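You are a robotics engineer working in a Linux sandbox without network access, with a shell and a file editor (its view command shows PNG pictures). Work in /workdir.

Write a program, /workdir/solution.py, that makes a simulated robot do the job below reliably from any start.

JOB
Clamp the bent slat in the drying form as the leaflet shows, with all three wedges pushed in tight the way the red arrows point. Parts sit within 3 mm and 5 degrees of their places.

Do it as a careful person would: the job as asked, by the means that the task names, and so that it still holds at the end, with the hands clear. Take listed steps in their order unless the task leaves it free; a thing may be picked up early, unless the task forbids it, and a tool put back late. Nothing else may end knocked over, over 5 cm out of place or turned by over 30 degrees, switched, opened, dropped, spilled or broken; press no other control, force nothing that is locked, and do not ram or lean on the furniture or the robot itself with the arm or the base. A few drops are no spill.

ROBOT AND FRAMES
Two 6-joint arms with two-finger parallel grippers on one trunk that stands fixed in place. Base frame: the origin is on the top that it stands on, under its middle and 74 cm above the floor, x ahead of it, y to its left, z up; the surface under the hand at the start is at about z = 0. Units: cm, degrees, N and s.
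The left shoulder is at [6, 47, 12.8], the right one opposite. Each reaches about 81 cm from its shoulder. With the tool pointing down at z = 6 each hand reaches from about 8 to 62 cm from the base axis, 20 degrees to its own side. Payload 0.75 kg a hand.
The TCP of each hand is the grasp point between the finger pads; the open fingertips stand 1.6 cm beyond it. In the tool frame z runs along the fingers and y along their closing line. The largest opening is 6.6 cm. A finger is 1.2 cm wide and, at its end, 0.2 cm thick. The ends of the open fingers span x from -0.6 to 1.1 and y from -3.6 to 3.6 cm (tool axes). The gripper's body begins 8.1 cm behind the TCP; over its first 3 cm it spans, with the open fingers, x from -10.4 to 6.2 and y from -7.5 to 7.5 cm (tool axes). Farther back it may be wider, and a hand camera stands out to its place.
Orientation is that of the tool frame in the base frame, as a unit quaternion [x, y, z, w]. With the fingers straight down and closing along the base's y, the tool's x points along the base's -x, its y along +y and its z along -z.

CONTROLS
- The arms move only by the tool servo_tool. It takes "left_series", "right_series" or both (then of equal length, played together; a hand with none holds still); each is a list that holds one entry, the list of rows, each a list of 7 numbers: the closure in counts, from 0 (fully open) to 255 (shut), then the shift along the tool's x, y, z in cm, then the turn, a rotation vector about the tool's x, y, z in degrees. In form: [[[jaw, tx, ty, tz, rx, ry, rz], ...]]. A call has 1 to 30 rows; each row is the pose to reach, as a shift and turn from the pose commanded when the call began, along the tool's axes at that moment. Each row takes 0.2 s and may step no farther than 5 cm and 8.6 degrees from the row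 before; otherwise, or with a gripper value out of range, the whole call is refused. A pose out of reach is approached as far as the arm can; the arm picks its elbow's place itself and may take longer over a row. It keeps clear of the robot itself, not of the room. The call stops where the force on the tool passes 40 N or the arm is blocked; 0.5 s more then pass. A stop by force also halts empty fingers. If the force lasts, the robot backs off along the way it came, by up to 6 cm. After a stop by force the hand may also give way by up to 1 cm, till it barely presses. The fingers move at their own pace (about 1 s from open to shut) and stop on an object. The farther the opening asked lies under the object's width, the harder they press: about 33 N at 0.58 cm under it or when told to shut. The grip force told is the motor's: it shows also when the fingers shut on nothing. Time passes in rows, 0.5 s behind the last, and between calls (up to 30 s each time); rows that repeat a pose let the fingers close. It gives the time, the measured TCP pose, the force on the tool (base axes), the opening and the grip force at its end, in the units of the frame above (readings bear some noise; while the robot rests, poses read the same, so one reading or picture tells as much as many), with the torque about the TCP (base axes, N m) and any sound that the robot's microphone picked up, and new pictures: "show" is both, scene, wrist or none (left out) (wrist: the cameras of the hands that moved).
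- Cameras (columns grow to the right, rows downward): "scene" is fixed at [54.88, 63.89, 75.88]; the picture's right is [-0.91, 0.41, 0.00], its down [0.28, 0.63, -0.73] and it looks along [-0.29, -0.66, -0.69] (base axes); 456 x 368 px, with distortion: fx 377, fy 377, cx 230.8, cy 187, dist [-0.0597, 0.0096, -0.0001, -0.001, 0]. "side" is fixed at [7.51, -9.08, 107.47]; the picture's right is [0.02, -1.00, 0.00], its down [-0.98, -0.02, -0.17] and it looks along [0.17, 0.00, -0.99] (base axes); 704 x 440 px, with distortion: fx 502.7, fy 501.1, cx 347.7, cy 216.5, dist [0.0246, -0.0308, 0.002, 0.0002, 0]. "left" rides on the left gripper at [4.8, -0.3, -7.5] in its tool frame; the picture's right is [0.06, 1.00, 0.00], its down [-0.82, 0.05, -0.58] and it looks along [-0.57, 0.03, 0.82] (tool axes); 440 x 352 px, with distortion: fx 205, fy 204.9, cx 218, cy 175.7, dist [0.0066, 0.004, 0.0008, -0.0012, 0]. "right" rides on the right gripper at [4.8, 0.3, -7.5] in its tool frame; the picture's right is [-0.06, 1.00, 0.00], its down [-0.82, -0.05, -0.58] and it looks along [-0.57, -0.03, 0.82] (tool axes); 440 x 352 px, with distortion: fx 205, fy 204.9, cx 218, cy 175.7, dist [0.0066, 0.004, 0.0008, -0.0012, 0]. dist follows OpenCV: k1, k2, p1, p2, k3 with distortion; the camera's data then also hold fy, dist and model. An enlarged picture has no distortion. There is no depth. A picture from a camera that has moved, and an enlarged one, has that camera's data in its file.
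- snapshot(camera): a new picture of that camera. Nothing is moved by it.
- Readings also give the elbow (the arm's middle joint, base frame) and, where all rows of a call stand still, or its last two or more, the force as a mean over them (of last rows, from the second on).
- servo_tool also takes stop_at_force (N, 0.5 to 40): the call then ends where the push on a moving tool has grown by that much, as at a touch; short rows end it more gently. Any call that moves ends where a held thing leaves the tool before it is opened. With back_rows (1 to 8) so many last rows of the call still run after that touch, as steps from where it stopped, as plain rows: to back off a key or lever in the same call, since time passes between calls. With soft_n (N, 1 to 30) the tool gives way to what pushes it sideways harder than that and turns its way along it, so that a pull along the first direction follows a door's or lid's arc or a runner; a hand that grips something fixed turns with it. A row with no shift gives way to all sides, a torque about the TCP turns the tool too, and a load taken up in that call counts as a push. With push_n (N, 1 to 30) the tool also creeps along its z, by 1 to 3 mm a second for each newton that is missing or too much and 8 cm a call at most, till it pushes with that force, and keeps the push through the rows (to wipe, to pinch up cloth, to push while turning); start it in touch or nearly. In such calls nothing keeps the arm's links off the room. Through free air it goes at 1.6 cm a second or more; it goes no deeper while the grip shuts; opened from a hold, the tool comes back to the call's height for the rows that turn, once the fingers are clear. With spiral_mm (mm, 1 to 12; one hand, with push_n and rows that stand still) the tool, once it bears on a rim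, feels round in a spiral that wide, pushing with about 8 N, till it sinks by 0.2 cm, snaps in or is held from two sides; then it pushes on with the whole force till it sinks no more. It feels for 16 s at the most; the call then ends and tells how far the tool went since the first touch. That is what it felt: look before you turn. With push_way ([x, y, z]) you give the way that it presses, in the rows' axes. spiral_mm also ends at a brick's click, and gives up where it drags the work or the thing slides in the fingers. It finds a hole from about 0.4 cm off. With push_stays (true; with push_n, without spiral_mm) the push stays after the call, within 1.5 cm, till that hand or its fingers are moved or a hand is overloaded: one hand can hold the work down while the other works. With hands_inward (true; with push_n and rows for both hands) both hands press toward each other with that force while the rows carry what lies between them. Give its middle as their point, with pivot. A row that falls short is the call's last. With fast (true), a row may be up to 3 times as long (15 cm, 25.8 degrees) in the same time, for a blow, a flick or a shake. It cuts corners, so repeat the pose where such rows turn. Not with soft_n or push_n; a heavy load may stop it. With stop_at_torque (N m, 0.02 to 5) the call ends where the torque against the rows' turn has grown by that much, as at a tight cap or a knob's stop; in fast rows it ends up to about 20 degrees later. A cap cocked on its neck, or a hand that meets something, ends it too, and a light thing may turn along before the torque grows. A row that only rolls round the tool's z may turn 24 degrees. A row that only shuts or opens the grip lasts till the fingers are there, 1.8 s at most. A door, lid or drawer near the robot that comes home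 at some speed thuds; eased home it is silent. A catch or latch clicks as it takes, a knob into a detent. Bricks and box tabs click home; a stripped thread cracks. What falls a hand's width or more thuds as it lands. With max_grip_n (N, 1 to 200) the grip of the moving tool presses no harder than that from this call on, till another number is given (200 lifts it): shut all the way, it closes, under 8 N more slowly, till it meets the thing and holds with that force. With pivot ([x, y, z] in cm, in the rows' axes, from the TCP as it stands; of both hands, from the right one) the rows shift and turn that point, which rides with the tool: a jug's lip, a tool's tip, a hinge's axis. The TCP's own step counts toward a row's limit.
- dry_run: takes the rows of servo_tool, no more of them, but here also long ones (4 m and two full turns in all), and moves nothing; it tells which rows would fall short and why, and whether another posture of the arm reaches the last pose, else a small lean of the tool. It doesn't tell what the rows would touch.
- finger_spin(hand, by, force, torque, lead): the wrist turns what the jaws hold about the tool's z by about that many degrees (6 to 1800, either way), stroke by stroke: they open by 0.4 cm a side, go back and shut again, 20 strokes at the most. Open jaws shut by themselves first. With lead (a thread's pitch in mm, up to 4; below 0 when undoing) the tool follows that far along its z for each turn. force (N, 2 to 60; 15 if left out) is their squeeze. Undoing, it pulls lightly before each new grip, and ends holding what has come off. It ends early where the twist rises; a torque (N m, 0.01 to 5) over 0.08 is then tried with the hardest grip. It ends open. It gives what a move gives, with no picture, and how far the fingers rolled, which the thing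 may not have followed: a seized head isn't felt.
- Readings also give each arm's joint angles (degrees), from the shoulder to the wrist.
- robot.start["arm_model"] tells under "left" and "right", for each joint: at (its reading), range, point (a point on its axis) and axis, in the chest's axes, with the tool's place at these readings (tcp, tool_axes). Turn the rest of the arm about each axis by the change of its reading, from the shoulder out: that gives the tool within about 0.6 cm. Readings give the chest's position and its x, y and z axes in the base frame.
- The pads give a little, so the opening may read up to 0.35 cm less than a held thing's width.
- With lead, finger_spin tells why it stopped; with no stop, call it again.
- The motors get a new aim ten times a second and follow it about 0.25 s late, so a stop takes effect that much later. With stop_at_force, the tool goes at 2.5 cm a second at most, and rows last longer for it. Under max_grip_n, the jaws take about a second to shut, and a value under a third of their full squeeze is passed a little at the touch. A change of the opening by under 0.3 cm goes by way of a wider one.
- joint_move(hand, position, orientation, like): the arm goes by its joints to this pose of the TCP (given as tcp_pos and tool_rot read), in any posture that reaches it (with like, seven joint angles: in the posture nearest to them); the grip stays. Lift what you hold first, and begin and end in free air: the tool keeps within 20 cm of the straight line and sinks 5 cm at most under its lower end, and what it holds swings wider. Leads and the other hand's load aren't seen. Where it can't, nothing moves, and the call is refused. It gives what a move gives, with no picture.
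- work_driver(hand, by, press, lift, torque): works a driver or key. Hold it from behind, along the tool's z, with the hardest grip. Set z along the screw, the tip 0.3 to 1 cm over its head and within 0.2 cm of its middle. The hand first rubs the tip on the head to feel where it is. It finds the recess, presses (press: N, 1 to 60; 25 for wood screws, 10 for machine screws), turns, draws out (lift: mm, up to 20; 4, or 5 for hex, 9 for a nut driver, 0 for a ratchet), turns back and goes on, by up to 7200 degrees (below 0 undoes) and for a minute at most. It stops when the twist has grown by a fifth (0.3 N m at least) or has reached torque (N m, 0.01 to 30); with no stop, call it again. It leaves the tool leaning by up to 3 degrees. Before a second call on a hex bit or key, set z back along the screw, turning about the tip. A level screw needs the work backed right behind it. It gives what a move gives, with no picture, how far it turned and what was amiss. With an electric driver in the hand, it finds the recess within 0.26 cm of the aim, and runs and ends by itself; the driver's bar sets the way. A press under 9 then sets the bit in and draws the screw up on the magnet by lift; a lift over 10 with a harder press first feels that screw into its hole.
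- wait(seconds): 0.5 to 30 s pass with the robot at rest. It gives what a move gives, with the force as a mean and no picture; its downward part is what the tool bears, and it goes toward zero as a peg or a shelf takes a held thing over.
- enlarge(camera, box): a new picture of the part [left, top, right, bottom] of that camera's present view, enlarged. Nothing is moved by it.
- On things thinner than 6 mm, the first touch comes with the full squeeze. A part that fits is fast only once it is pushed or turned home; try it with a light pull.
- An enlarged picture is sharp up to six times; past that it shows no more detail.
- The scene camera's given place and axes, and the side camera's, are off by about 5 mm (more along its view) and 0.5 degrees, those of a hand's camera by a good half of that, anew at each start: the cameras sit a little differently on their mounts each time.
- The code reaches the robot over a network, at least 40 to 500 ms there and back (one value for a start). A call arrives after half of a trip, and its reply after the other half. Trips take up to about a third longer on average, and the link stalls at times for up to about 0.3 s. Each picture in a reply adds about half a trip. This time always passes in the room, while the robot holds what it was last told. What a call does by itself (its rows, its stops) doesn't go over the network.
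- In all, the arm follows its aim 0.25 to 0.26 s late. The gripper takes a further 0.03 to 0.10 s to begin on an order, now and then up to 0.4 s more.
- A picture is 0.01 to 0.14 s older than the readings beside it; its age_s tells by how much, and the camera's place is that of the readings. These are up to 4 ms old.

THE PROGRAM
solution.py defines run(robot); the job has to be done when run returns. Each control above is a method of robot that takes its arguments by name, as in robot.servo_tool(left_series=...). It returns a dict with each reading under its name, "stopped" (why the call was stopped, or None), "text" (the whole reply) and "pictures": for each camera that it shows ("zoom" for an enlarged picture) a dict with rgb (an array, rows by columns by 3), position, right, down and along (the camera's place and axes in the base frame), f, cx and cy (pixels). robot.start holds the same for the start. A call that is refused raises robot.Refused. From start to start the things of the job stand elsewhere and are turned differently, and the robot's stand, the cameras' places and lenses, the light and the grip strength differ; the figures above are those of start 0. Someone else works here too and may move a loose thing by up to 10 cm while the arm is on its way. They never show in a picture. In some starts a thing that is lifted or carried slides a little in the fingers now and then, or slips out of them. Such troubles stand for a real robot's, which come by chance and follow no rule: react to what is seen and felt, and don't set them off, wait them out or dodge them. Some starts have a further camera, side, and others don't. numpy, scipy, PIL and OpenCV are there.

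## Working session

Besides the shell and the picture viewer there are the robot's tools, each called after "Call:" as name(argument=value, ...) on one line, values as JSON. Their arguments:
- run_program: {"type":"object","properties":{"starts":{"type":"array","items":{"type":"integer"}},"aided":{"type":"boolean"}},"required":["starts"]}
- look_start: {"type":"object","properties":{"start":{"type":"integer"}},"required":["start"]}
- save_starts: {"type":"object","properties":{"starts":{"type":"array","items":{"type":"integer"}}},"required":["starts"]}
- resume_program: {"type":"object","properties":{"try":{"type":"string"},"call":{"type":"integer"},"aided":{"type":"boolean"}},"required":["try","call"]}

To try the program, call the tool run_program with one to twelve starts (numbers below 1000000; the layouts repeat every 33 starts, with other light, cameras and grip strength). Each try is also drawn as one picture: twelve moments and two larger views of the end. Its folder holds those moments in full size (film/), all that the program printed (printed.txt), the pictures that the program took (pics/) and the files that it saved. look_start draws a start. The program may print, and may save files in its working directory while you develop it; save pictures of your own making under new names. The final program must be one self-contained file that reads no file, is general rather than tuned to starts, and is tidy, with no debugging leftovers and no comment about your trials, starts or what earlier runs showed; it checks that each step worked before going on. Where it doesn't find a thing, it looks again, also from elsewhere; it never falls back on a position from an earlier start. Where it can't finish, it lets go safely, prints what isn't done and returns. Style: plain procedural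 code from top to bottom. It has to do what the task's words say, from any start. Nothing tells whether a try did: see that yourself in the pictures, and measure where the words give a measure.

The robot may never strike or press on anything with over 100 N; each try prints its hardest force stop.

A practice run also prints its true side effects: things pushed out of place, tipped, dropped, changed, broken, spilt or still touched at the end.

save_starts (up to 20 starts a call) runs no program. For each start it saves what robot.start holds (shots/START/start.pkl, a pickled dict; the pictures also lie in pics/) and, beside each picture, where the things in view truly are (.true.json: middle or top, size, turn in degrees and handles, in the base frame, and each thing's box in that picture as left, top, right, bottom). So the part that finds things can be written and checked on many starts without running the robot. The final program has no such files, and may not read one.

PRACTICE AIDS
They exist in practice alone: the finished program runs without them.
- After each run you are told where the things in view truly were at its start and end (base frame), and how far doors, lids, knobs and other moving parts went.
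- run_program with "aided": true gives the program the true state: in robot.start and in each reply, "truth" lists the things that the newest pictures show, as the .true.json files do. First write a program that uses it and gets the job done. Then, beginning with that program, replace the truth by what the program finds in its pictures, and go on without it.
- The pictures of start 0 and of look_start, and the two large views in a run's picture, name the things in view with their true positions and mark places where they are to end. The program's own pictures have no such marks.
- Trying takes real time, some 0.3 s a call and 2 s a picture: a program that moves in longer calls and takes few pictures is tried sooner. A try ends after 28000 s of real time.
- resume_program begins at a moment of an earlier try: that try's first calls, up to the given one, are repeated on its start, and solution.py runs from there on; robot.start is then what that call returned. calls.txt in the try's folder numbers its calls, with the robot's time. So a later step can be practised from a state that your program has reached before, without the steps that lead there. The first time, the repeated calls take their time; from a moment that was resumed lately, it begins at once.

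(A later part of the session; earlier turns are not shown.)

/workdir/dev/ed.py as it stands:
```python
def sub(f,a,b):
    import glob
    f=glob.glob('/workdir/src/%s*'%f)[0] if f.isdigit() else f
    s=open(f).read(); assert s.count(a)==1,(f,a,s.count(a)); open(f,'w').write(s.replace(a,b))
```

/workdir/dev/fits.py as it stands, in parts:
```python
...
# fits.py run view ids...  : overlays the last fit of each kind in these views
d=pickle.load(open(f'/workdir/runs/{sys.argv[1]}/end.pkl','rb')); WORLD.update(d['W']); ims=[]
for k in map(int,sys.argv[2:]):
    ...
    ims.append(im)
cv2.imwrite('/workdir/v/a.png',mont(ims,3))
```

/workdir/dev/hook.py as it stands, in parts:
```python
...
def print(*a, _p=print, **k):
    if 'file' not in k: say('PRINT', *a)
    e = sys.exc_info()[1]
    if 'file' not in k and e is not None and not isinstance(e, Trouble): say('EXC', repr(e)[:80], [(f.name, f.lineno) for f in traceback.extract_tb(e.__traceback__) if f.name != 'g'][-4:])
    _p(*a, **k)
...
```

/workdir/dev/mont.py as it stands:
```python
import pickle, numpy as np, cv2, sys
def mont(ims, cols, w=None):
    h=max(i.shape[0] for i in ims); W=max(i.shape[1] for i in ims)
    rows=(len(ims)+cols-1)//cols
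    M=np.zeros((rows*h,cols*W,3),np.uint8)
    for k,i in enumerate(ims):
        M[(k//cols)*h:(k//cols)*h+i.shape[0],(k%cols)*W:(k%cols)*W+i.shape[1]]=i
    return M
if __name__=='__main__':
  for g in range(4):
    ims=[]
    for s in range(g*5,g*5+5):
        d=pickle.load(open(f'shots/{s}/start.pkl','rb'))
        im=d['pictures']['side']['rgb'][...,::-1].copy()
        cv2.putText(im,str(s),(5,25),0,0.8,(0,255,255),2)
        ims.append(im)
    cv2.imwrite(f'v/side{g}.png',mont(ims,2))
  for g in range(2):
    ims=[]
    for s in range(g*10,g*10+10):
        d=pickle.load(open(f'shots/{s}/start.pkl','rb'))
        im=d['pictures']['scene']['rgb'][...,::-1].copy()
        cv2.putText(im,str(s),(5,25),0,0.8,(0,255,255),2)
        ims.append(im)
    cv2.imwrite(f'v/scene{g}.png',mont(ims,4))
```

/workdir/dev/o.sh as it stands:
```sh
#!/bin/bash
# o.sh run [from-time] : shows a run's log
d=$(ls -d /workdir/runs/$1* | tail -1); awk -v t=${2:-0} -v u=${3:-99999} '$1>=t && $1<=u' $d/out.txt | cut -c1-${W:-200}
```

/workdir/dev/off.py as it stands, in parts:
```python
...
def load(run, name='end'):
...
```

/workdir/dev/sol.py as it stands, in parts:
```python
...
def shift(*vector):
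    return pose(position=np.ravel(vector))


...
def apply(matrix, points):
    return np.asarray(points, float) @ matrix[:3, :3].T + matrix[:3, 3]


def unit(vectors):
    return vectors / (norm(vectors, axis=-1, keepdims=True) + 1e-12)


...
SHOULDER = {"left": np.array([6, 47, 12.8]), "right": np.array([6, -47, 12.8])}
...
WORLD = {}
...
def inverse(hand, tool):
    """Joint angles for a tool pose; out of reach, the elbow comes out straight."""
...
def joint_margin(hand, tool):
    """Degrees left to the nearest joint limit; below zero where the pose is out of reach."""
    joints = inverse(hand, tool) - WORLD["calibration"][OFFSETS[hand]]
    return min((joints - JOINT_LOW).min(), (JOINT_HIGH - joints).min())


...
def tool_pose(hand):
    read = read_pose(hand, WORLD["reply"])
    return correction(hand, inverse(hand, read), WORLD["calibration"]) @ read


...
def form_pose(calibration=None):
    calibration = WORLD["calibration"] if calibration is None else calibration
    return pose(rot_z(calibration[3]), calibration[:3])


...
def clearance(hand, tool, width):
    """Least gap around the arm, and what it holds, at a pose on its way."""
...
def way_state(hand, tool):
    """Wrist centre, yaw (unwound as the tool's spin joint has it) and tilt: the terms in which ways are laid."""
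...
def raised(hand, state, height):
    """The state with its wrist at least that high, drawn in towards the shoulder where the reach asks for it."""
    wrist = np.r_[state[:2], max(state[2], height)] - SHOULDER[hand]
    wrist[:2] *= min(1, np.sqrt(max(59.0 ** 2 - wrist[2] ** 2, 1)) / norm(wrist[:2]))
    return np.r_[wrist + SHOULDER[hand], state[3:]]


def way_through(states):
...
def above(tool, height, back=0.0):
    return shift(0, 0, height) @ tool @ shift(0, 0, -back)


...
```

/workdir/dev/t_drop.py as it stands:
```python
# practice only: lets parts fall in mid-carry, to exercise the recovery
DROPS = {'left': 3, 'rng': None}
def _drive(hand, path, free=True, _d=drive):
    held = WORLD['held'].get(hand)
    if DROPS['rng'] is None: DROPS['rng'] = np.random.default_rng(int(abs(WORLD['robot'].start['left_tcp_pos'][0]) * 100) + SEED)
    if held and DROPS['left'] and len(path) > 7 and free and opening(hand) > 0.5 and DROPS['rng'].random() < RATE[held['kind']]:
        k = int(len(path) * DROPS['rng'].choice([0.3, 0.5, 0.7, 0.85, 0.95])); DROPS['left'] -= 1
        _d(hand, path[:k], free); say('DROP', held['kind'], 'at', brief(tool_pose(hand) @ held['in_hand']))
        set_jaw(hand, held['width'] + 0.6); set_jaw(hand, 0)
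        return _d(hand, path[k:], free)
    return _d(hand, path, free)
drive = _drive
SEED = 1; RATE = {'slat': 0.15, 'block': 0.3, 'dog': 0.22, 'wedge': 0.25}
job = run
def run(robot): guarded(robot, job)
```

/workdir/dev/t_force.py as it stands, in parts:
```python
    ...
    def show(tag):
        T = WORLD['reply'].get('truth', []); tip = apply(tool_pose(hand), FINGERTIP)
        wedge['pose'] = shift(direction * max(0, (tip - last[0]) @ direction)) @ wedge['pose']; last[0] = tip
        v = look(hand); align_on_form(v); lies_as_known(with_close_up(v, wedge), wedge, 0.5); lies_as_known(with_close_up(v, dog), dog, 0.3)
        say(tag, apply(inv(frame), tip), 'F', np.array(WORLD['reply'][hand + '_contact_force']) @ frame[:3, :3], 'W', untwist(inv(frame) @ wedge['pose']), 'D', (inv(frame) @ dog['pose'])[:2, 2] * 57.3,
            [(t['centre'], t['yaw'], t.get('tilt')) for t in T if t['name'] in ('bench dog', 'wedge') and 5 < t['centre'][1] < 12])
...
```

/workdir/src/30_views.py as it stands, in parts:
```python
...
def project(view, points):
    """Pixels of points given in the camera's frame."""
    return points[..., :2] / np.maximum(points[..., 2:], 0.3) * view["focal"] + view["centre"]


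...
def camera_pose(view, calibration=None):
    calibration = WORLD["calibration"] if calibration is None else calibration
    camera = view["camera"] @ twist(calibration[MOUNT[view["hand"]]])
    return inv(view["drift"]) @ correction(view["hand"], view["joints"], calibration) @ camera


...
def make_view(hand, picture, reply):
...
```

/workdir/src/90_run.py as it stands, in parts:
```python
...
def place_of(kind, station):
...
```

Call:
run_program(starts=[0,1,3,6,8,9], aided=true)

```text
start 0: the program ran to its end; ended at 355 s after 160 calls; force stops 0; side effects: none; picture: runs/029_start0/film.png
truly, at the start (base frame, cm): bent slat middle [18.2, 4.5, 2.6], turned 92.0 degrees; curved clamping block middle [41.2, 29.2, 1.5], turned 21.0 degrees; bench dog middle [45.4, -16.2, 3.8], turned 171.0 degrees; wedge middle [18.1, -33.1, 2.1], turned -138.0 degrees; bench dog middle [28.2, -32.7, 3.8], turned 45.0 degrees; wedge middle [42.7, -34.1, 2.1], turned 153.0 degrees; bench dog middle [47.3, -11.7, 3.8], turned 113.0 degrees; wedge middle [47.4, 3.3, 2.1], turned -85.0 degrees; dog stand middle [35.0, -25.0, 1.3], turned -90.0 degrees; leaflet middle [61.4, -4.6, 13.3], turned -88.0 degrees
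truly, at the end (base frame, cm): bent slat middle [36.5, -1.4, 5.4], turned -90.0 degrees; curved clamping block middle [26.1, 2.1, 3.8], turned -126.0 degrees; bench dog middle [45.4, -16.2, 3.8], turned 171.0 degrees; wedge middle [18.1, -33.1, 2.1], turned -138.0 degrees; bench dog middle [28.2, -32.7, 3.8], turned 45.0 degrees; wedge middle [42.7, -34.1, 2.1], turned 153.0 degrees; bench dog middle [47.3, -11.7, 3.8], turned 113.0 degrees; wedge middle [47.4, 3.3, 2.1], turned -85.0 degrees; dog stand middle [35.0, -25.0, 1.3], turned -90.0 degrees; wide splat middle [31.2, 64.7, 1.0], turned -1.0 degrees; narrow slat middle [22.5, 64.7, 1.0], turned 2.0 degrees; narrow slat middle [39.7, 64.7, 1.0], turned -3.0 degrees; round peg middle [47.0, 64.0, 2.3], turned -90.0 degrees; peg stand middle [47.0, 66.5, 0.9], turned -90.0 degrees; round peg middle [47.0, 69.0, 2.3], turned -90.0 degrees
trouble: the slat isn't in the fingers as it should be
trouble: the block isn't in the fingers as it should be
trouble: there is no way to grip the block and bring it to its place
trouble: there is no way to grip the block and bring it to its place
trouble: there is no way to grip the block and bring it to its place
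trouble: there is no way to grip the block and bring it to its place
not done: block, dog 1, dog 2, dog 3, wedge 1, wedge 2, wedge 3

start 1: the program ran to its end; ended at 509 s after 257 calls; force stops 0; side effects: none; picture: runs/029_start1/film.png
truly, at the start (base frame, cm): bent slat middle [30.4, 16.4, 2.6], turned -162.0 degrees; curved clamping block middle [32.4, 33.7, 1.5], turned -8.0 degrees; bench dog middle [48.5, -20.8, 1.2], turned -89.0 degrees; wedge middle [21.7, -38.4, 2.1], turned -46.0 degrees; bench dog middle [47.6, -30.3, 3.8], turned -77.0 degrees; wedge middle [21.1, -22.0, 2.1], turned -100.0 degrees; bench dog middle [47.5, -13.0, 3.8], turned -175.0 degrees; wedge middle [41.4, -45.1, 2.1], turned -72.0 degrees; dog stand middle [35.0, -35.0, 1.3], turned -90.0 degrees; leaflet middle [62.2, -12.7, 13.3], turned -90.0 degrees
truly, at the end (base frame, cm): bent slat middle [9.7, 19.1, 2.6], turned 76.0 degrees; curved clamping block middle [32.4, 33.7, 1.5], turned -8.0 degrees; bench dog middle [48.5, -20.8, 1.2], turned -89.0 degrees; wedge middle [21.7, -38.4, 2.1], turned -46.0 degrees; bench dog middle [47.6, -30.3, 3.8], turned -77.0 degrees; wedge middle [21.1, -22.0, 2.1], turned -100.0 degrees; bench dog middle [47.5, -13.0, 3.8], turned -175.0 degrees; wedge middle [41.4, -45.1, 2.1], turned -72.0 degrees; dog stand middle [35.0, -35.0, 1.3], turned -90.0 degrees; wide splat middle [31.2, 54.7, 1.0], turned -1.0 degrees; narrow slat middle [22.5, 54.7, 1.0], turned 2.0 degrees; narrow slat middle [39.7, 54.7, 1.0], turned -3.0 degrees; round peg middle [47.0, 54.0, 2.3], turned -90.0 degrees; peg stand middle [47.0, 56.5, 0.9], turned -90.0 degrees; round peg middle [47.0, 59.0, 2.3], turned -90.0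 degrees
trouble: the slat can't be made out in the hand
the part is put down by feel: the slat isn't in the fingers as it should be
trouble: the fingers don't get round the slat
trouble: the left arm finds no clear way
trouble: the left arm finds no clear way
trouble: the left arm finds no clear way
trouble: the left arm finds no clear way
not done: slat, block, dog 1, dog 2, dog 3, wedge 1, wedge 2, wedge 3

start 3: the program ran to its end; ended at 2670 s after 1227 calls; force stops 0; side effects: none; picture: runs/029_start3/film.png
truly, at the start (base frame, cm): bent slat middle [31.7, 23.7, 2.6], turned 173.0 degrees; curved clamping block middle [47.4, 42.5, 1.5], turned 28.0 degrees; bench dog middle [20.5, -20.8, 1.2], turned 106.0 degrees; wedge middle [22.0, -39.7, 2.1], turned -154.0 degrees; bench dog middle [8.1, -20.7, 3.8], turned -50.0 degrees; wedge middle [10.0, -6.6, 2.1], turned -133.0 degrees; bench dog middle [20.7, 6.5, 3.8], turned -157.0 degrees; wedge middle [31.2, -36.2, 2.1], turned -86.0 degrees; dog stand middle [35.0, -25.0, 1.3], turned -90.0 degrees; leaflet middle [56.3, -10.1, 13.3], turned -94.0 degrees
truly, at the end (base frame, cm): bent slat middle [36.5, -1.6, 5.4], turned -90.0 degrees; curved clamping block middle [35.0, -1.6, 4.3], turned -90.0 degrees; bench dog middle [31.0, -12.5, 4.6], turned -133.0 degrees; wedge middle [20.6, -7.3, 0.9], turned -149.0 degrees; bench dog middle [29.3, -1.3, 4.6], turned 18.0 degrees; wedge middle [22.9, -20.5, 0.9], turned 156.0 degrees; bench dog middle [31.1, 9.9, 4.6], turned -32.0 degrees; wedge middle [33.1, 9.2, 4.9], turned -113.0 degrees; dog stand middle [35.0, -25.0, 1.3], turned -90.0 degrees; wide splat middle [31.2, 64.7, 1.0], turned -1.0 degrees; narrow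 slat middle [22.5, 64.7, 1.0], turned 2.0 degrees; narrow slat middle [39.7, 64.7, 1.0], turned -3.0 degrees; round peg middle [47.0, 64.0, 2.3], turned -90.0 degrees; peg stand middle [47.0, 66.5, 0.9], turned -90.0 degrees; round peg middle [47.0, 69.0, 2.3], turned -90.0 degrees
trouble: the wedge isn't in the fingers as it should be
trouble: the wedge isn't in the fingers as it should be
trouble: the wedge can't be picked up
trouble: the wedge can't be picked up
trouble: the wedge can't be picked up
trouble: the wedge can't be picked up
not done: wedge 2, wedge 3

start 6: the program ran to its end; ended at 1176 s after 692 calls; force stops 0; side effects: none; picture: runs/029_start6/film.png
truly, at the start (base frame, cm): bent slat middle [33.6, 21.4, 2.6], turned -8.0 degrees; curved clamping block middle [33.6, 40.9, 1.5], turned 28.0 degrees; bench dog middle [47.3, -42.2, 3.8], turned 176.0 degrees; wedge middle [30.0, -40.8, 2.1], turned -171.0 degrees; bench dog middle [13.0, -24.0, 3.8], turned 69.0 degrees; wedge middle [52.9, -30.8, 2.1], turned 24.0 degrees; bench dog middle [48.5, -3.6, 3.8], turned 40.0 degrees; wedge middle [49.1, -13.7, 2.1], turned -103.0 degrees; dog stand middle [35.0, -25.0, 1.3], turned -90.0 degrees; leaflet middle [62.7, -1.5, 13.3], turned -90.0 degrees
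truly, at the end (base frame, cm): bent slat middle [36.5, -1.3, 5.4], turned -90.0 degrees; curved clamping block middle [35.0, -1.3, 4.3], turned -90.0 degrees; bench dog middle [29.3, -1.3, 4.6], turned 124.0 degrees; wedge middle [33.1, 9.2, 4.9], turned -114.0 degrees; bench dog middle [31.1, 9.9, 4.6], turned 177.0 degrees; wedge middle [33.0, -12.0, 4.9], turned -78.0 degrees; bench dog middle [31.0, -12.5, 4.6], turned -11.0 degrees; wedge middle [31.4, -1.4, 4.9], turned -96.0 degrees; dog stand middle [35.0, -25.0, 1.3], turned -90.0 degrees; wide splat middle [31.2, 64.7, 1.0], turned -1.0 degrees; narrow slat middle [22.5, 64.7, 1.0], turned 2.0 degrees; narrow slat middle [39.7, 64.7, 1.0], turned -3.0 degrees; peg stand middle [47.0, 66.5, 0.9], turned -90.0 degrees
trouble: the wedge isn't in the fingers as it should be
trouble: the wedge isn't in the fingers as it should be
the slat is clamped

start 8: the program ran to its end; ended at 1226 s after 705 calls; force stops 0; side effects: none; picture: runs/029_start8/film.png
truly, at the start (base frame, cm): bent slat middle [37.5, 19.6, 2.6], turned 11.0 degrees; curved clamping block middle [37.0, 35.1, 1.5], turned -19.0 degrees; bench dog middle [19.2, -24.9, 3.8], turned -172.0 degrees; wedge middle [46.8, -28.7, 2.1], turned -88.0 degrees; bench dog middle [21.3, 1.9, 3.8], turned 103.0 degrees; wedge middle [28.0, -32.0, 2.1], turned 32.0 degrees; bench dog middle [53.4, -36.4, 3.8], turned 121.0 degrees; wedge middle [23.8, -41.6, 2.1], turned -59.0 degrees; dog stand middle [35.0, -25.0, 1.3], turned -90.0 degrees; leaflet middle [62.7, -1.5, 13.3], turned -90.0 degrees
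truly, at the end (base frame, cm): bent slat middle [36.5, -1.7, 5.4], turned -90.0 degrees; curved clamping block middle [35.0, -1.5, 4.3], turned -90.0 degrees; bench dog middle [29.3, -1.2, 4.6], turned -168.0 degrees; wedge middle [33.1, 9.2, 4.9], turned -114.0 degrees; bench dog middle [31.1, 9.9, 4.6], turned 104.0 degrees; wedge middle [33.0, -11.9, 4.9], turned -78.0 degrees; bench dog middle [31.0, -12.4, 4.6], turned 86.0 degrees; wedge middle [31.4, -1.3, 4.9], turned -95.0 degrees; dog stand middle [35.0, -25.0, 1.3], turned -90.0 degrees; wide splat middle [31.2, 64.7, 1.0], turned -1.0 degrees; narrow slat middle [22.5, 64.7, 1.0], turned 2.0 degrees; narrow slat middle [39.7, 64.7, 1.0], turned -3.0 degrees; round peg middle [47.0, 64.0, 2.3], turned -90.0 degrees; peg stand middle [47.0, 66.5, 0.9], turned -90.0 degrees
trouble: the slat isn't in the fingers as it should be
trouble: the slat isn't in the fingers as it should be
trouble: the dog isn't in the fingers as it should be
the slat is clamped

start 9: the program ran to its end; ended at 1254 s after 864 calls; force stops 0; side effects: none; picture: runs/029_start9/film.png
truly, at the start (base frame, cm): bent slat middle [46.1, 22.9, 2.6], turned -176.0 degrees; curved clamping block middle [38.1, 43.4, 1.5], turned -12.0 degrees; bench dog middle [15.8, -22.2, 3.8], turned 95.0 degrees; wedge middle [59.6, -35.4, 2.1], turned 140.0 degrees; bench dog middle [18.4, 2.6, 3.8], turned 147.0 degrees; wedge middle [35.9, -37.2, 2.1], turned 53.0 degrees; bench dog middle [18.5, -35.4, 3.8], turned 84.0 degrees; wedge middle [51.1, -30.0, 2.1], turned -44.0 degrees; dog stand middle [35.0, -25.0, 1.3], turned -90.0 degrees; leaflet middle [62.1, -3.2, 13.3], turned -89.0 degrees
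truly, at the end (base frame, cm): bent slat middle [36.5, -1.6, 5.4], turned -90.0 degrees; curved clamping block middle [35.0, -1.3, 4.3], turned -90.0 degrees; bench dog middle [29.3, -1.2, 4.6], turned -169.0 degrees; wedge middle [31.3, -3.0, 5.9], turned -91.0 degrees; bench dog middle [31.1, 9.9, 4.6], turned -133.0 degrees; wedge middle [33.1, 9.2, 4.9], turned -114.0 degrees; bench dog middle [31.0, -12.4, 4.6], turned -79.0 degrees; wedge middle [29.8, -7.3, 3.7], turned -88.0 degrees; dog stand middle [35.0, -25.0, 1.3], turned -90.0 degrees; wide splat middle [31.2, 64.7, 1.0], turned -1.0 degrees; narrow slat middle [22.5, 64.7, 1.0], turned 2.0 degrees; narrow slat middle [39.7, 64.7, 1.0], turned -3.0 degrees; peg stand middle [47.0, 66.5, 0.9], turned -90.0 degrees
trouble: the wedge isn't in the fingers as it should be
trouble: the wedge isn't in the fingers as it should be
trouble: no hand has room to push the wedge
trouble: the wedge can't be measured against its dog
trouble: the wedge can't be measured against its dog
trouble: the wedge can't be measured against its dog
trouble: the wedge can't be measured against its dog
not done: wedge 2, wedge 3
```

```bash
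cd /workdir; cat > dev/l.sh <<'E'
#!/bin/bash
W=${W:-165} /workdir/dev/o.sh "$@" | grep -v "feel\|settle\|   form\|creep\|offset\|STEP"
E
chmod +x dev/l.sh; dev/l.sh 029_start3 | awk '/DROP/{f=1} f{print; n++} n>48{exit}'
```

```text
 720.0 DROP wedge at [ 28.66 -12.87  14.43] yaw 71.2 tilt 0.1
 725.6 PRINT trouble: the wedge isn't in the fingers as it should be
 725.6  let go right [-0. -0.  0.  0. -0. -0.] F [-0.1, 0.2, 1.1]
 745.0   search wedge [92, 93] ['[ 20.5  -10.5    1.14] yaw 50.5 tilt 89.3 t0.47'] cpu 1.2
 750.3    lies slat True v[94] share 0.85 n 106 ['0.71', '0.71', '0.68'] change [-0.11 -0.01  0.07  0.04 -0.31  0.2 ]
 750.3  ERROR slat None [-0.11 -0.09  0.1  -0.1   0.11  0.05]
 759.4    lies block True v[95] share 0.93 n 122  change [ 0.05 -0.45 -0.    0.05 -0.1   0.84]
 759.4  ERROR block None [-0.1  -0.38  0.02  0.06 -0.79  0.66]
 764.2    lies dog True v[97] share 0.97 n 75  change [-0.01  0.09 -0.02  0.35  0.3  -0.06]
 764.2  ERROR dog 0 [-0.01  0.09 -0.02  0.35  0.3  -0.  ]
 769.5    lies dog True v[99] share 0.96 n 73  change [ 0.09  0.18 -0.14 -0.67  0.83  0.16]
 769.5  ERROR dog 1 [ 0.09  0.18 -0.14 -0.67  0.83  0.  ]
 775.1    lies dog True v[101] share 1.00 n 79  change [ 0.02  0.07 -0.14 -0.29  0.4  -0.19]
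 775.1  ERROR dog 2 [ 0.02  0.07 -0.14 -0.29  0.4  -0.  ]
 786.2    lies wedge True v[103] share 0.98 n 86  change [ 0.01 -0.01 -0.01  0.51  0.18 -0.5 ]
 786.2    lies dog True v[103] share 0.99 n 79  change [ 0.02 -0.06 -0.01 -0.14  0.21 -0.27]
 792.1    lies wedge True v[105] share 1.00 n 86  change [-0.02  0.01  0.01 -0.52 -0.2   0.48]
 792.1    lies dog True v[105] share 1.00 n 76  change [ 0.04  0.   -0.01 -0.01 -0.47 -0.31]
 792.1  EXCESS 0 -0.030
 792.1   plan wedge [ 20.5  -10.5    1.14] cost inf None None True cpu 1.1
 792.1   plan wedge [ 9.36 -6.45  1.89] cost 5.5 right 7 True cpu 1.2
 792.1  PICK wedge right [ 8.6  -7.27  4.51] yaw -133.9 tilt 8.1 -> [30.64 -4.18  7.31] yaw -95.8 tilt 8.0
 806.8    lies wedge True v[107] share 0.98 n 53  change [ 0.01 -0.13  0.09 -0.    0.02  1.13]
 811.4    lies wedge True v[109] share 1.00 n 90  change [ 0.01 -0.05 -0.01 -0.08 -0.05 -0.3 ]
 823.7  pick wedge True opening 2.07
 827.0 DROP wedge at [ 19.44 -13.49   7.78] yaw 84.0 tilt 0.3
 833.5 PRINT trouble: the wedge isn't in the fingers as it should be
 833.5  let go right [ 0.  0. -0.  0. -0.  0.] F [-2.9, -6.0, -1.4]
 853.9   search wedge [111, 112] ['[ 22.48 -20.45   1.34] yaw -22.3 tilt 89.2 t0.55'] cpu 1.2
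 859.2    lies slat True v[113] share 0.86 n 111  change [ 0.01 -0.    0.03  0.03 -0.21 -0.01]
 859.2  ERROR slat None [-0.1  -0.09  0.13 -0.07 -0.1   0.04]
 867.8    lies block True v[114] share 0.96 n 127  change [ 0.   -0.11  0.01  0.12 -0.09  0.23]
 867.8  ERROR block None [-0.1  -0.48  0.02  0.18 -0.87  0.89]
 872.8    lies dog True v[116] share 0.96 n 74  change [-0.    0.11 -0.04  0.38  0.41 -0.02]
 872.8  ERROR dog 0 [-0.    0.11 -0.04  0.38  0.41 -0.  ]
 878.3    lies dog True v[118] share 0.99 n 74  change [ 0.09  0.17 -0.15 -0.72  0.78 -0.1 ]
 878.3  ERROR dog 1 [ 0.09  0.17 -0.15 -0.72  0.78 -0.  ]
 883.9    lies dog True v[120] share 0.99 n 78  change [ 0.01  0.06 -0.14 -0.32  0.36 -0.32]
 883.9  ERROR dog 2 [ 0.01  0.06 -0.14 -0.32  0.36 -0.  ]
 895.3    lies wedge True v[122] share 0.98 n 86  change [ 0.02 -0.02 -0.01  0.53  0.18 -0.45]
 895.3    lies dog True v[122] share 0.99 n 79  change [ 0.02 -0.09 -0.   -0.15  0.17 -0.51]
 901.1    lies wedge True v[124] share 0.99 n 85  change [-0.01 -0.   -0.01 -0.06  0.21  0.21]
 901.1    lies dog True v[124] share 1.00 n 77  change [ 0.02  0.   -0.01 -0.04 -0.45 -0.39]
 901.1  EXCESS 0 -0.021
 901.1   plan wedge [ 20.5  -10.5    1.14] cost inf None None True cpu 0.9
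 901.1   plan wedge [ 22.48 -20.45   1.34] cost inf None None True cpu 1.0
 901.1   plan wedge [ 20.5  -10.5    1.14] cost inf None None True cpu 4.0
 901.1   plan wedge [ 22.48 -20.45   1.34] cost inf None None True cpu 4.9
 901.1  push wedge right [ 17.71 -13.34   2.43] yaw -122.6 tilt 28.9 length 2.00
```

```bash
cd /workdir && dev/l.sh 029_start9 | awk '/DROP/{f=1} f{print; n++} n>75{exit}' | grep -v "lies slat\|lies block\|ERROR slat\|ERROR block\|lies dog\|ERROR dog"
```

```text
 455.9 DROP wedge at [ 37.3  -33.66  12.03] yaw -95.7 tilt 0.2
 465.9 PRINT trouble: the wedge isn't in the fingers as it should be
 465.9  let go right [ 0.  0. -0.  0.  0. -0.] F [0.0, 0.0, 2.3]
 485.3   search wedge [77, 78] [] cpu 0.8
 492.4   search wedge [77, 78, 79] [] cpu 0.7
 532.3   search wedge [80, 81, 82, 83] ['[ 37.25 -34.78   1.87] yaw -94.4 tilt 0.2 t0.82'] cpu 2.7
 552.9   plan wedge [ 50.95 -29.37   1.82] cost inf None None True cpu 1.2
 552.9   plan wedge [ 59.45 -34.71   1.83] cost inf None None True cpu 0.7
 552.9   plan wedge [ 37.25 -34.78   1.87] cost 4.2 right 3 True cpu 1.2
 552.9  PICK wedge right [ 37.4  -32.79   4.57] yaw 85.7 tilt 24.2 -> [30.98  6.08  7.37] yaw -112.7 tilt 24.0
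 567.8    lies wedge True v[100] share 1.00 n 90  change [ 0.07 -0.02 -0.02 -0.1  -0.1  -0.12]
 571.1    lies wedge True v[102] share 0.99 n 89  change [ 0.07 -0.01 -0.04 -0.1   0.1  -0.14]
 578.1  pick wedge True opening 2.15
 587.7    in hand v[104] share 1.00 n 72 change [-0.14 -0.06  0.14  1.25 -0.97  1.16] opening 2.15
 606.8  let go right [ 0.05 -0.03 -0.05 -0.24  0.31  0.19] F [-3.1, -5.4, 0.7]
 619.4    lies wedge True v[106] share 1.00 n 84  change [-0.07 -0.05 -0.03 -0.06 -0.13  0.48]
 623.2    lies wedge True v[108] share 0.99 n 74  change [-0.02 -0.   -0.02 -0.44 -0.01  0.28]
 623.2  EXCESS 0 -1.824
 623.2  push wedge left [29.62  3.82  5.48] yaw 81.2 tilt 33.6 length 1.82
 649.6  PUSHED wedge from 0.00 to 1.52 went 1.516
 655.9    lies wedge True v[110] share 1.00 n 87  change [ 0.06 -0.1  -0.02  0.32  0.08 -0.66]
 659.7    lies wedge True v[112] share 1.00 n 86  change [ 0.01  0.02 -0.01 -0.39 -0.2   0.44]
 659.7  EXCESS 0 -0.252
 684.5  PUSHED wedge from 1.52 to 1.77 went 1.755
 690.8    lies wedge True v[114] share 1.00 n 88  change [-0.   -0.04 -0.01  0.46  0.12 -1.01]
 695.1    lies wedge True v[116] share 1.00 n 86  change [ 0.01 -0.02 -0.   -0.33  0.14  0.19]
 695.1  EXCESS 0 -0.025
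 695.1   plan wedge [ 50.95 -29.37   1.82] cost 5.1 right 7 True cpu 1.1
 695.1   plan wedge [ 59.45 -34.71   1.83] cost 5.1 right 6 True cpu 1.0
 695.1  PICK wedge right [ 51.77 -30.13   4.43] yaw -42.2 tilt 8.1 -> [30.62 -3.83  7.28] yaw -94.8 tilt 8.0
 709.3    lies wedge True v[118] share 0.93 n 50  change [-0.01 -0.03 -0.01  0.    0.03 -1.22]
 712.6    lies wedge True v[120] share 0.99 n 89  change [ 0.03  0.02 -0.12  0.06  0.01 -0.12]
 719.9  pick wedge True opening 2.13
 724.1 DROP wedge at [30.34 -5.09  9.83] yaw 85.5 tilt 0.3
 727.9 PRINT trouble: the wedge isn't in the fingers as it should be
 727.9  let go right [0. 0. 0. 0. 0. 0.] F [-2.6, -3.8, -1.0]
 744.5   search wedge [122, 123] ['[30.69 -5.76  4.04] yaw 95.8 tilt 89.8 t0.29'] cpu 1.7
 757.8   search wedge [122, 123, 124] ['[30.7  -5.89  4.07] yaw -85.1 tilt 89.9 t0.32'] cpu 2.0
 797.5   search wedge [125, 126, 127, 128] ['[29.76 -5.99  4.56] yaw -90.7 tilt 0.0 t0.23'] cpu 5.1
 815.3   search wedge [136, 137] ['[29.96 -5.95  4.64] yaw -96.3 tilt 0.1 t0.30'] cpu 1.4
 843.4   search wedge [125, 126, 127, 128] ['[29.94 -6.28  4.86] yaw 85.3 tilt 0.2 t0.16'] cpu 5.0
 859.5   search wedge [144, 145] ['[30.46 -5.8   4.07] yaw -79.5 tilt 90.0 t0.22'] cpu 1.5
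 900.7   search wedge [125, 126, 127, 128] [] cpu 6.2
 938.0    lies wedge True v[161] share 1.00 n 88  change [-0.    0.02  0.01  0.34 -0.01 -0.3 ]
 942.3    lies wedge True v[163] share 1.00 n 85  change [-0.   -0.   -0.   -0.37  0.11  0.2 ]
 942.3  EXCESS 0 -0.028
 942.3   plan wedge [ 59.45 -34.71   1.83] cost 5.0 right 6 True cpu 0.9
 942.3  PICK wedge right [ 58.39 -33.9    4.51] yaw 142.2 tilt 0.3 -> [30.6  -4.04  7.35] yaw -94.8 tilt 0.0
```

```bash
cd /workdir && cat > dev/show.py <<'E'
import sys; sys.path.insert(0,'/workdir/dev')
from off import *
# show.py run x y z size views... : crops around a spot
d=pickle.load(open(f'/workdir/runs/{sys.argv[1]}/end.pkl','rb')); WORLD.update(d['W']); ims=[]
spot=np.array(list(map(float,sys.argv[2:5]))); half=float(sys.argv[5])
for k in map(int,sys.argv[6:]):
    hand,pic,rep=d['views'][k]; v=make_view(hand,pic,rep)
    f=v['focal']; M=np.array([[f[0],0,pic['cx']],[0,f[1],pic['cy']],[0,0,1]]); rgb=cv2.undistort(pic['rgb'],M,np.array(pic.get('dist',np.zeros(5)),float))
    c=apply(inv(camera_pose(v)),[spot]); p=project(v,c)[0]; r=half*f[0]/c[0,2]; s=170/r
    im=cv2.warpAffine(rgb[...,::-1],np.array([[s,0,170-s*p[0]],[0,s,170-s*p[1]]]),(340,340),flags=cv2.INTER_CUBIC)
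    im=np.uint8(255*(im/255.)**0.8); cv2.putText(im,str(k),(3,14),0,0.5,(0,255,255),1); ims.append(im)
cv2.imwrite('/workdir/v/a.png',mont(ims,4))
E
python3 dev/show.py 029_start9 30 -6.5 3.7 8 122 123 124 136 137 144 145; python3 - <<'E'
import pickle
d=pickle.load(open('/workdir/runs/029_start9/end.pkl','rb'))
for k in (122,137,145,-1): print([(t['centre'],t['yaw'],t.get('tilt')) for t in d['views'][k][2].get('truth',[]) if t['name']=='wedge'])
E
```

```text
[([59.6, -35.4, 2.1], 140.0, 0), ([33.1, 9.2, 4.9], -114.0, 0), ([31.0, -6.0, 5.1], -88.0, 31)]
[([59.6, -35.4, 2.1], 140.0, 0), ([33.1, 9.2, 4.9], -114.0, 0), ([31.0, -6.0, 5.1], -88.0, 31)]
[([59.6, -35.4, 2.1], 140.0, 0), ([33.1, 9.2, 4.9], -114.0, 0), ([31.0, -6.0, 5.1], -88.0, 31)]
[([31.3, -3.0, 5.9], -91.0, 19), ([33.1, 9.2, 4.9], -114.0, 0), ([29.8, -7.3, 3.7], -88.0, 90)]
```

View /workdir/v/a.png

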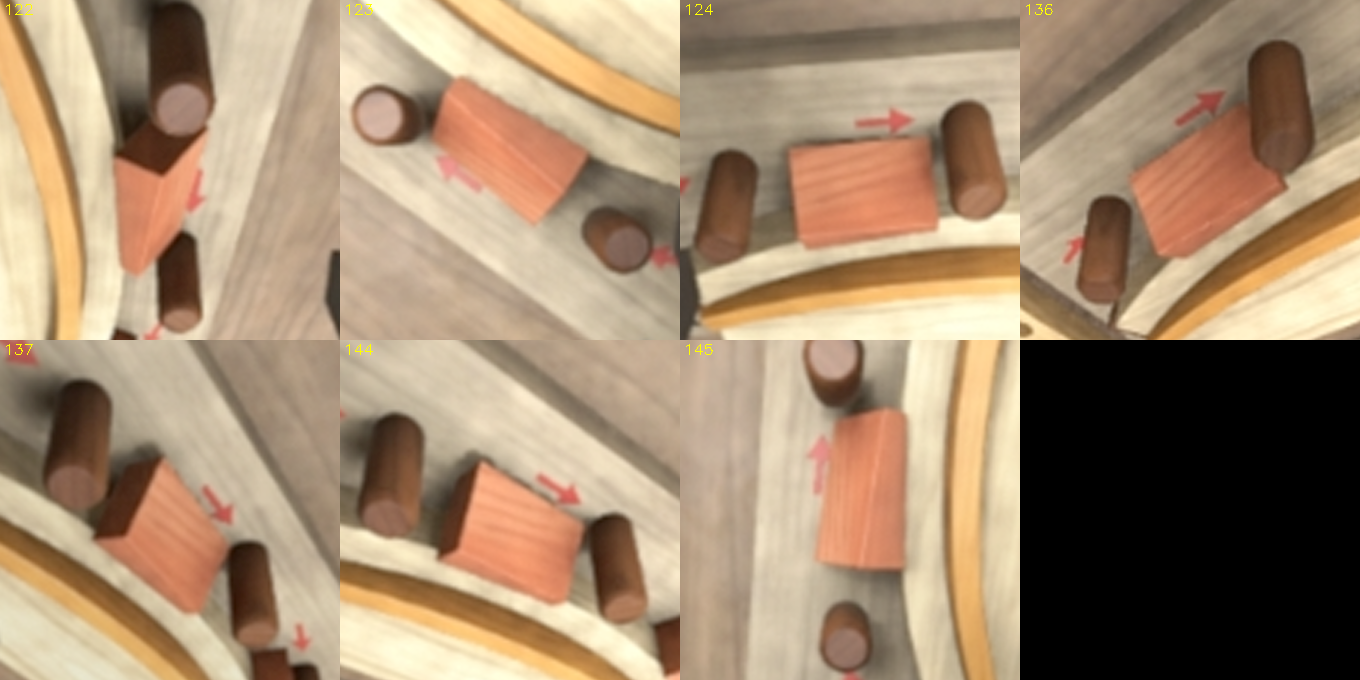

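```bash
cd /workdir && for f in runs/01[4-9]*/out.txt runs/02[0-8]*/out.txt; do awk -v r=$(basename $(dirname $f)) '/ PICK /{p=$1; k=$3} / pick /{t=$1} /left the tool|in the fingers as|slipped|lost its/{ if ($1-last>30) printf "%s %s t=%s since PICK %.0f since lift %.0f : %s\n", r,k,$1,$1-p,$1-t,substr($0,8,90); last=$1}' $f; done; ls -d runs/01[4-9]* runs/02[0-8]* | wc -l
```

```text
019_start7 slat t=124.8 since PICK 34 since lift 3 :     send left {} moved [-0.82 -5.66  7.13] F [5.9, -4.4, 0.2] stopped in row 9 (left hand)
022_start2 slat t=166.5 since PICK 29 since lift 5 :     send right {} moved [ 15.54 -12.84   6.19] F [-3.1, -5.7, -0.7] stopped in row 21 (rig
027_start7 wedge t=680.2 since PICK 30 since lift 3 :     send right {} moved [1.33 1.93 6.13] F [1.4, 2.3, 1.3] stopped in row 7 (right hand): 
027_start7 wedge t=920.7 since PICK 26 since lift 155 : PRINT trouble: the wedge isn't in the fingers as it should be
44
```

```bash
cd /workdir && dev/l.sh 029_start0 | awk '/DROP block/{f=1} f{print; n++} n>8{exit}'; echo; W=190 dev/o.sh 029_start1 | awk '/PICK/{f=1} f{print; n++} n>45{exit}' | grep -v STEP; python3 dev/show.py 029_start0 26 2 3.8 20 38 39 40 41
```

```text
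 287.5 DROP block at [27.09  5.92 10.79] yaw -58.7 tilt 0.5
 294.8 PRINT trouble: the block isn't in the fingers as it should be
 294.8  let go left [ 0. -0. -0.  0. -0.  0.] F [0.4, -0.2, 1.5]
 319.4   search block [35, 36] ['[34.65 -1.88  4.12] yaw -4.7 tilt 0.4 t0.63'] cpu 2.4
 327.8    lies slat True v[37] share 0.97 n 144  change [-0.01  0.01 -0.01 -0.04  0.17 -0.01]
 327.8  ERROR slat None [-0.02  0.16  0.02  0.03  0.5  -0.22]
 327.8   plan block [34.65 -1.88  4.12] cost inf None None True cpu 0.8
 327.8   plan block [34.65 -1.88  4.12] cost inf None None True cpu 0.8
 327.8 PRINT trouble: there is no way to grip the block and bring it to its place

  85.6  PICK slat left [29.73 18.31  3.33] yaw 18.3 tilt 28.1 -> [ 30.38 -10.81   5.82] yaw 90.1 tilt 28.0
 118.5    lies slat True v[21] share 0.91 n 95  change [ 0.04  0.24 -0.   -0.05 -0.02 -0.76]
 122.5    lies slat True v[22] share 0.99 n 83  change [ 0.03 -0.24  0.   -0.09  0.05  0.57]
 130.7     feel left beyond 0 left [-0.   -0.09 -0.12] F [0.2, -0.9, 1.7]
 134.2  pick slat True opening 1.13
 138.6 DROP slat at [28.13  5.91  7.78] yaw -0.1 tilt 0.4
 144.0 PRINT trouble: the slat can't be made out in the hand
 150.6 DROP slat at [29.03  9.23  9.26] yaw -53.1 tilt 0.0
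 155.3 PRINT the part is put down by feel: the slat isn't in the fingers as it should be
 155.3  let go left [ 0.  0. -0.  0.  0. -0.] F [5.0, -3.0, -0.6]
 173.6   search slat [25, 26] ['[27.57 11.22  0.45] yaw 138.1 tilt 89.3 t0.48'] cpu 0.9
 173.6   plan slat [27.57 11.22  0.45] cost inf None None True cpu 1.1
 173.6   plan slat [27.57 11.22  0.45] cost 7.1 left 27 False cpu 4.0
 173.6  PICK slat left [27.89 11.4   1.58] yaw -153.5 tilt 0.8 -> [12.17 19.04  2.82] yaw -30.0 tilt 61.0
 185.9    lies slat True v[27] share 0.76 n 65 ['0.41', '0.84', '0.67'] change [ 0.39 -0.67  0.13 -0.46  0.15 -0.39]
 189.6    lies slat True v[28] share 0.93 n 78  change [ 0.21 -0.57 -0.04  0.45  0.37  0.33]
 199.0     feel left beyond 0 left [ 0.04 -0.14  0.63] F [-2.8, 6.3, 16.7]
 199.0 PRINT trouble: the fingers don't get round the slat
 201.5   plan slat [26.41 10.75  1.03] cost inf None None True cpu 1.2
 201.5   plan slat [26.41 10.75  1.03] cost 8.1 left 37 False cpu 4.9
 201.5  PICK slat left [26.51 10.81  2.2 ] yaw 26.4 tilt 17.6 -> [11.   18.24  2.84] yaw -94.1 tilt 62.5
 218.8    lies slat True v[29] share 0.83 n 74 ['0.56', '0.73', '1.00'] change [ 0.2   1.69 -0.02 -0.    0.09 -2.4 ]
 218.8  pick slat False opening 6.58
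 218.8   plan slat [27.93 11.49  1.24] cost inf None None True cpu 1.5
 218.8   plan slat [27.93 11.49  1.24] cost 5.5 left 37 False cpu 6.0
 218.8  PICK slat left [27.98 11.52  2.42] yaw 26.4 tilt 15.2 -> [11.   18.24  2.84] yaw -94.1 tilt 62.5
 229.7    lies slat True v[30] share 1.00 n 84  change [ 0.08  0.12  0.   -0.06  0.12  0.1 ]
 233.1    lies slat True v[31] share 0.99 n 81  change [-0.04  0.07 -0.02 -0.09  0.1   0.32]
 241.5     feel left beyond 0 left [-0.04 -0.02  0.08] F [0.8, -1.0, 2.1]
 244.7  pick slat True opening 5.16
 256.0    in hand v[32] share 0.62 n 50 change [-0.04 -0.01  0.16 -0.93 -0.25 -0.65] opening 5.16
 256.0    form v[32] share 0.00 n 0 [0. 0. 0. 0. 0. 0.]
 263.5     feel left beyond 0.25 left [ 0.02 -0.01  0.65] F [3.4, 8.1, 20.6]
 263.5  let go left [ 0.3   0.    0.59 -0.58  0.17 -0.02] F [3.4, 8.1, 20.6]
 271.5   plan slat [12.   18.    2.29] cost 4.1 left 8 True cpu 1.1
 271.5  PICK slat left [11.69 17.16  2.84] yaw 70.0 tilt 21.0 -> [ 30.38 -10.3    5.59] yaw -89.9 tilt 21.0
 287.2    lies slat True v[33] share 0.90 n 79  change [ 0.48 -0.39  0.1  -0.01  0.35  3.82]
 291.0    lies slat True v[34] share 0.96 n 99  change [-0.04 -0.02  0.12 -0.25 -0.39  0.06]
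 298.2     feel left beyond 0 left [ 0.01 -0.11  0.11] F [-0.3, 0.8, 1.8]
 303.5  pick slat True opening 1.1
 303.5 PRINT trouble: the left arm finds no clear way
 309.2    in hand v[35] share 1.00 n 33 change [-0.24  0.06  0.72  0.92 -3.76  0.39] opening 1.1
 309.2    form v[35] share 0.52 n 14 [0. 0. 0. 0. 0. 0.]
 319.0     feel left beyond 0.25 left [-0.03 -0.08 -0.31] F [-0.2, 0.4, 2.9]Traceback (most recent call last):
  File "/workdir/dev/show.py", line 7, in <module>
    hand,pic,rep=d['views'][k]; v=make_view(hand,pic,rep)
                 ~~~~~~~~~~^^^
IndexError: list index out of range
```

```bash
cd /workdir && dev/l.sh 029_start9 950 1120 | grep -v "lies slat\|lies block\|ERROR slat\|ERROR block\|ERROR dog" | head -30; cat > dev/tmp.py <<'E'
import sys; sys.path.insert(0,'/workdir/dev')
from off import *
d,vs=load('029_start1'); v=vs[35]; WORLD['reply']=v['reply']
slat=[t for t in WORLD['things'] if t['kind']=='slat'][0]; WORLD['held']={'left':slat}; hand='left'
goal=above(form_pose()@shift(-4.3,0,0)@place_of('slat',None)@inv(slat['in_hand']),4.5)
start=tool_pose(hand); print(start[:3,3],way_state(hand,start),way_state(hand,goal),inverse(hand,start),inverse(hand,goal),clearance(hand,start,1.2),clearance(hand,goal,1.2))
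first,last=way_state(hand,start),way_state(hand,goal)
for height, radius in itertools.product((0, 34, 46), (None, 36)):
    states = [first, raised(hand, first, height), raised(hand, last, height), last]
    if radius:
        middle = (states[1] + states[2]) / 2
        middle[:2] = SHOULDER[hand][:2] + radius * unit(middle[:2] - SHOULDER[hand][:2])
        states[2:2] = [np.r_[middle[:3], states[1][3:]], np.r_[middle[:3], states[2][3:]]]
    way=way_through(states); print(height,radius,np.array([clearance(hand,t,1.2) for t in way]).min(),np.array([joint_margin(hand,t) for t in way]).min(), min((joint_margin(hand,t),tuple(inverse(hand,t).round())) for t in way)[1])
E
python3 dev/tmp.py
```

```text
 952.7    lies wedge True v[165] share 0.96 n 86  change [ 0.04  0.01 -0.07 -0.05  0.12 -1.26]
 955.8    lies wedge True v[167] share 0.96 n 86  change [ 0.02 -0.02 -0.08 -0.06  0.1  -0.05]
 967.7  pick wedge True opening 2.14
 976.5    in hand v[169] share 0.99 n 75 change [-0.15 -0.1   0.1   0.36  1.43  1.12] opening 2.14
 998.5  let go right [ 0.01 -0.04 -0.01 -0.23  0.02 -0.06] F [1.0, 1.5, 0.5]
1008.0    lies wedge False v[171] share 0.49 n 38 ['0.46', '0.30', '0.22'] change [0. 0. 0. 0. 0. 0.]
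1008.0    lies dog True v[171] share 1.00 n 79  change [ 0.03 -0.09  0.01 -0.05  0.01  0.15]
1011.8    lies wedge False v[173] share 0.31 n 22 ['0.37', '0.32', '0.24'] change [0. 0. 0. 0. 0. 0.]
1011.8    lies dog True v[173] share 0.96 n 73  change [ 0.04  0.04  0.01 -0.14  0.19  0.14]
1016.3    lies wedge True v[175] share 0.60 n 49 ['0.57', '0.46', '0.21'] change [-0.06 -0.51  0.01 -0.13  0.13 11.94]
1016.3    lies dog True v[175] share 1.00 n 79  change [-0.05 -0.04 -0.01  0.15 -0.03  0.4 ]
1020.6    lies wedge False v[177] share 0.37 n 29 ['0.30', '0.37', '0.31'] change [ 0.  0.  0. -0.  0.  0.]
1020.6    lies dog True v[177] share 0.97 n 75  change [ 0.05 -0.02  0.   -0.01 -0.13 -1.21]
1020.6  EXCESS 1 -1.817
1020.6 PRINT trouble: no hand has room to push the wedge
1037.5    lies dog True v[181] share 0.99 n 77  change [-0.02  0.14 -0.07  0.38  0.06  0.18]
1041.4    lies dog True v[183] share 0.99 n 76  change [ 0.04  0.18 -0.04  0.3   0.16  0.09]
1045.4    lies dog True v[185] share 0.97 n 77  change [-0.01  0.09 -0.11 -0.2   0.15 -0.4 ]
1054.3    lies wedge True v[187] share 1.00 n 88  change [-0.02  0.02  0.    0.3  -0.03 -0.18]
1054.3    lies dog True v[187] share 1.00 n 80  change [ 0.04 -0.1   0.   -0.24  0.37 -0.28]
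1058.6    lies wedge True v[189] share 1.00 n 85  change [ 0.02 -0.03  0.01 -0.29  0.05  0.21]
1058.6    lies dog True v[189] share 0.97 n 75  change [ 0.05  0.02  0.02 -0.16  0.14  0.37]
1058.6  EXCESS 0 -0.034
1062.4    lies wedge False v[191] share 0.39 n 29 ['0.48', '0.44', '0.34'] change [ 0.  0.  0. -0.  0.  0.]
1062.4    lies dog True v[191] share 0.99 n 76  change [ 0.04 -0.13  0.    0.06  0.09  0.81]
1065.8    lies wedge False v[193] share 0.38 n 29 ['0.39', '0.40', '0.35'] change [ 0.  0.  0. -0.  0.  0.]
1065.8    lies dog True v[193] share 1.00 n 76  change [ 0.   -0.02  0.01 -0.15  0.04  0.36]
1076.7    lies wedge False v[195] share 0.53 n 43 ['0.53', '0.48', '0.54'] change [ 0.  0.  0. -0.  0.  0.]
1076.7    lies dog True v[195] share 0.99 n 79  change [-0.03  0.03 -0.03  0.04 -0.23  0.59]
1080.8    lies wedge False v[197] share 0.51 n 39 ['0.46', '0.45', '0.29'] change [ 0.  0.  0. -0.  0.  0.]
[11.44 17.79  7.56] [   9.44   10.74   26.17 -105.98    0.08   21.51] [30.53 -3.46 29.25 89.95 -0.3  20.07] [-84.58   9.09 111.63   7.75  79.55  18.64] [ -64.08   47.32   41.73   -9.32   73.1  -152.71] 1.9077102088458613 3.0
0 None -3.746201531537508 10.29037533705364 (np.float64(-64.0), np.float64(47.0), np.float64(42.0), np.float64(-9.0), np.float64(73.0), np.float64(-153.0))
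0 36 -3.839685221566562 10.29037533705364 (np.float64(-64.0), np.float64(47.0), np.float64(42.0), np.float64(-9.0), np.float64(73.0), np.float64(-153.0))
34 None -3.394330201994479 6.290539431580676 (np.float64(-64.0), np.float64(45.0), np.float64(38.0), np.float64(-9.0), np.float64(80.0), np.float64(-154.0))
34 36 -3.5331347448220445 7.309815098644776 (np.float64(-64.0), np.float64(45.0), np.float64(39.0), np.float64(-9.0), np.float64(78.0), np.float64(-154.0))
46 None -3.723608614692848 2.89596428483992 (np.float64(-81.0), np.float64(4.0), np.float64(79.0), np.float64(-1.0), np.float64(118.0), np.float64(-2.0))
46 36 -4.072996025873191 3.7716310390260332 (np.float64(-73.0), np.float64(0.0), np.float64(83.0), np.float64(-1.0), np.float64(117.0), np.float64(-2.0))
```

```bash
cd /workdir && for k in slat block dog wedge; do echo -n "$k: "; grep -h "lies $k True" runs/02[89]*/out.txt | awk '{print $7}' | sort | head -24 | tr '\n' ' '; grep -h "lies $k True" runs/02[89]*/out.txt | wc -l; done; for k in dog wedge; do echo -n "$k older: "; grep -h "lies $k True" runs/02[4-7]*/out.txt | awk '{print $7}' | sort | head -16 | tr '\n' ' ';echo; done; python3 dev/show.py 029_start0 26 2 3.8 20 35 36 37; python3 - <<'E'
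import pickle
for r,k,n in (('029_start0',36,'block'),('029_start1',26,'bent'),('029_start1',30,'bent'),('029_start3',93,'wedge'),('029_start3',112,'wedge')):
    d=pickle.load(open(f'/workdir/runs/{r}/end.pkl','rb'))
    print(r,k,[(t['centre'],t['yaw'],t.get('tilt')) for t in d['views'][k][2].get('truth',[]) if n in t['name']])
E
```

```text
slat: 0.76 0.77 0.81 0.81 0.83 0.84 0.85 0.86 0.86 0.86 0.86 0.86 0.87 0.87 0.88 0.88 0.88 0.89 0.89 0.89 0.89 0.90 0.90 0.90 95
block: 0.83 0.88 0.88 0.89 0.89 0.89 0.90 0.90 0.90 0.91 0.91 0.91 0.92 0.92 0.92 0.93 0.93 0.93 0.93 0.93 0.93 0.93 0.93 0.94 65
dog: 0.53 0.83 0.87 0.91 0.92 0.92 0.92 0.92 0.92 0.94 0.94 0.94 0.94 0.95 0.95 0.96 0.96 0.96 0.96 0.96 0.96 0.96 0.96 0.96 350
wedge: 0.36 0.37 0.40 0.44 0.47 0.57 0.57 0.60 0.61 0.61 0.61 0.62 0.62 0.62 0.62 0.63 0.63 0.64 0.64 0.64 0.64 0.64 0.64 0.65 275
dog older: 0.50 0.56 0.70 0.85 0.88 0.89 0.89 0.90 0.93 0.93 0.94 0.95 0.96 0.96 0.96 0.96 
wedge older: 0.93 0.95 0.95 0.97 0.97 0.97 0.98 0.98 0.98 0.98 0.98 0.98 0.98 0.98 0.99 0.99 
029_start0 36 [([26.1, 2.1, 3.8], -126.0, 23)]
029_start1 26 [([28.0, 11.0, 2.2], -154.0, 90)]
029_start1 30 [([28.0, 11.0, 2.2], -154.0, 90)]
029_start3 93 [([21.1, -10.4, 0.9], -127.0, 90), ([10.0, -6.6, 2.1], -133.0, 0), ([33.1, 9.2, 4.9], -113.0, 0)]
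029_start3 112 [([21.1, -10.3, 0.9], -127.0, 90), ([22.9, -20.5, 0.9], 156.0, 90), ([33.1, 9.2, 4.9], -113.0, 0)]
```

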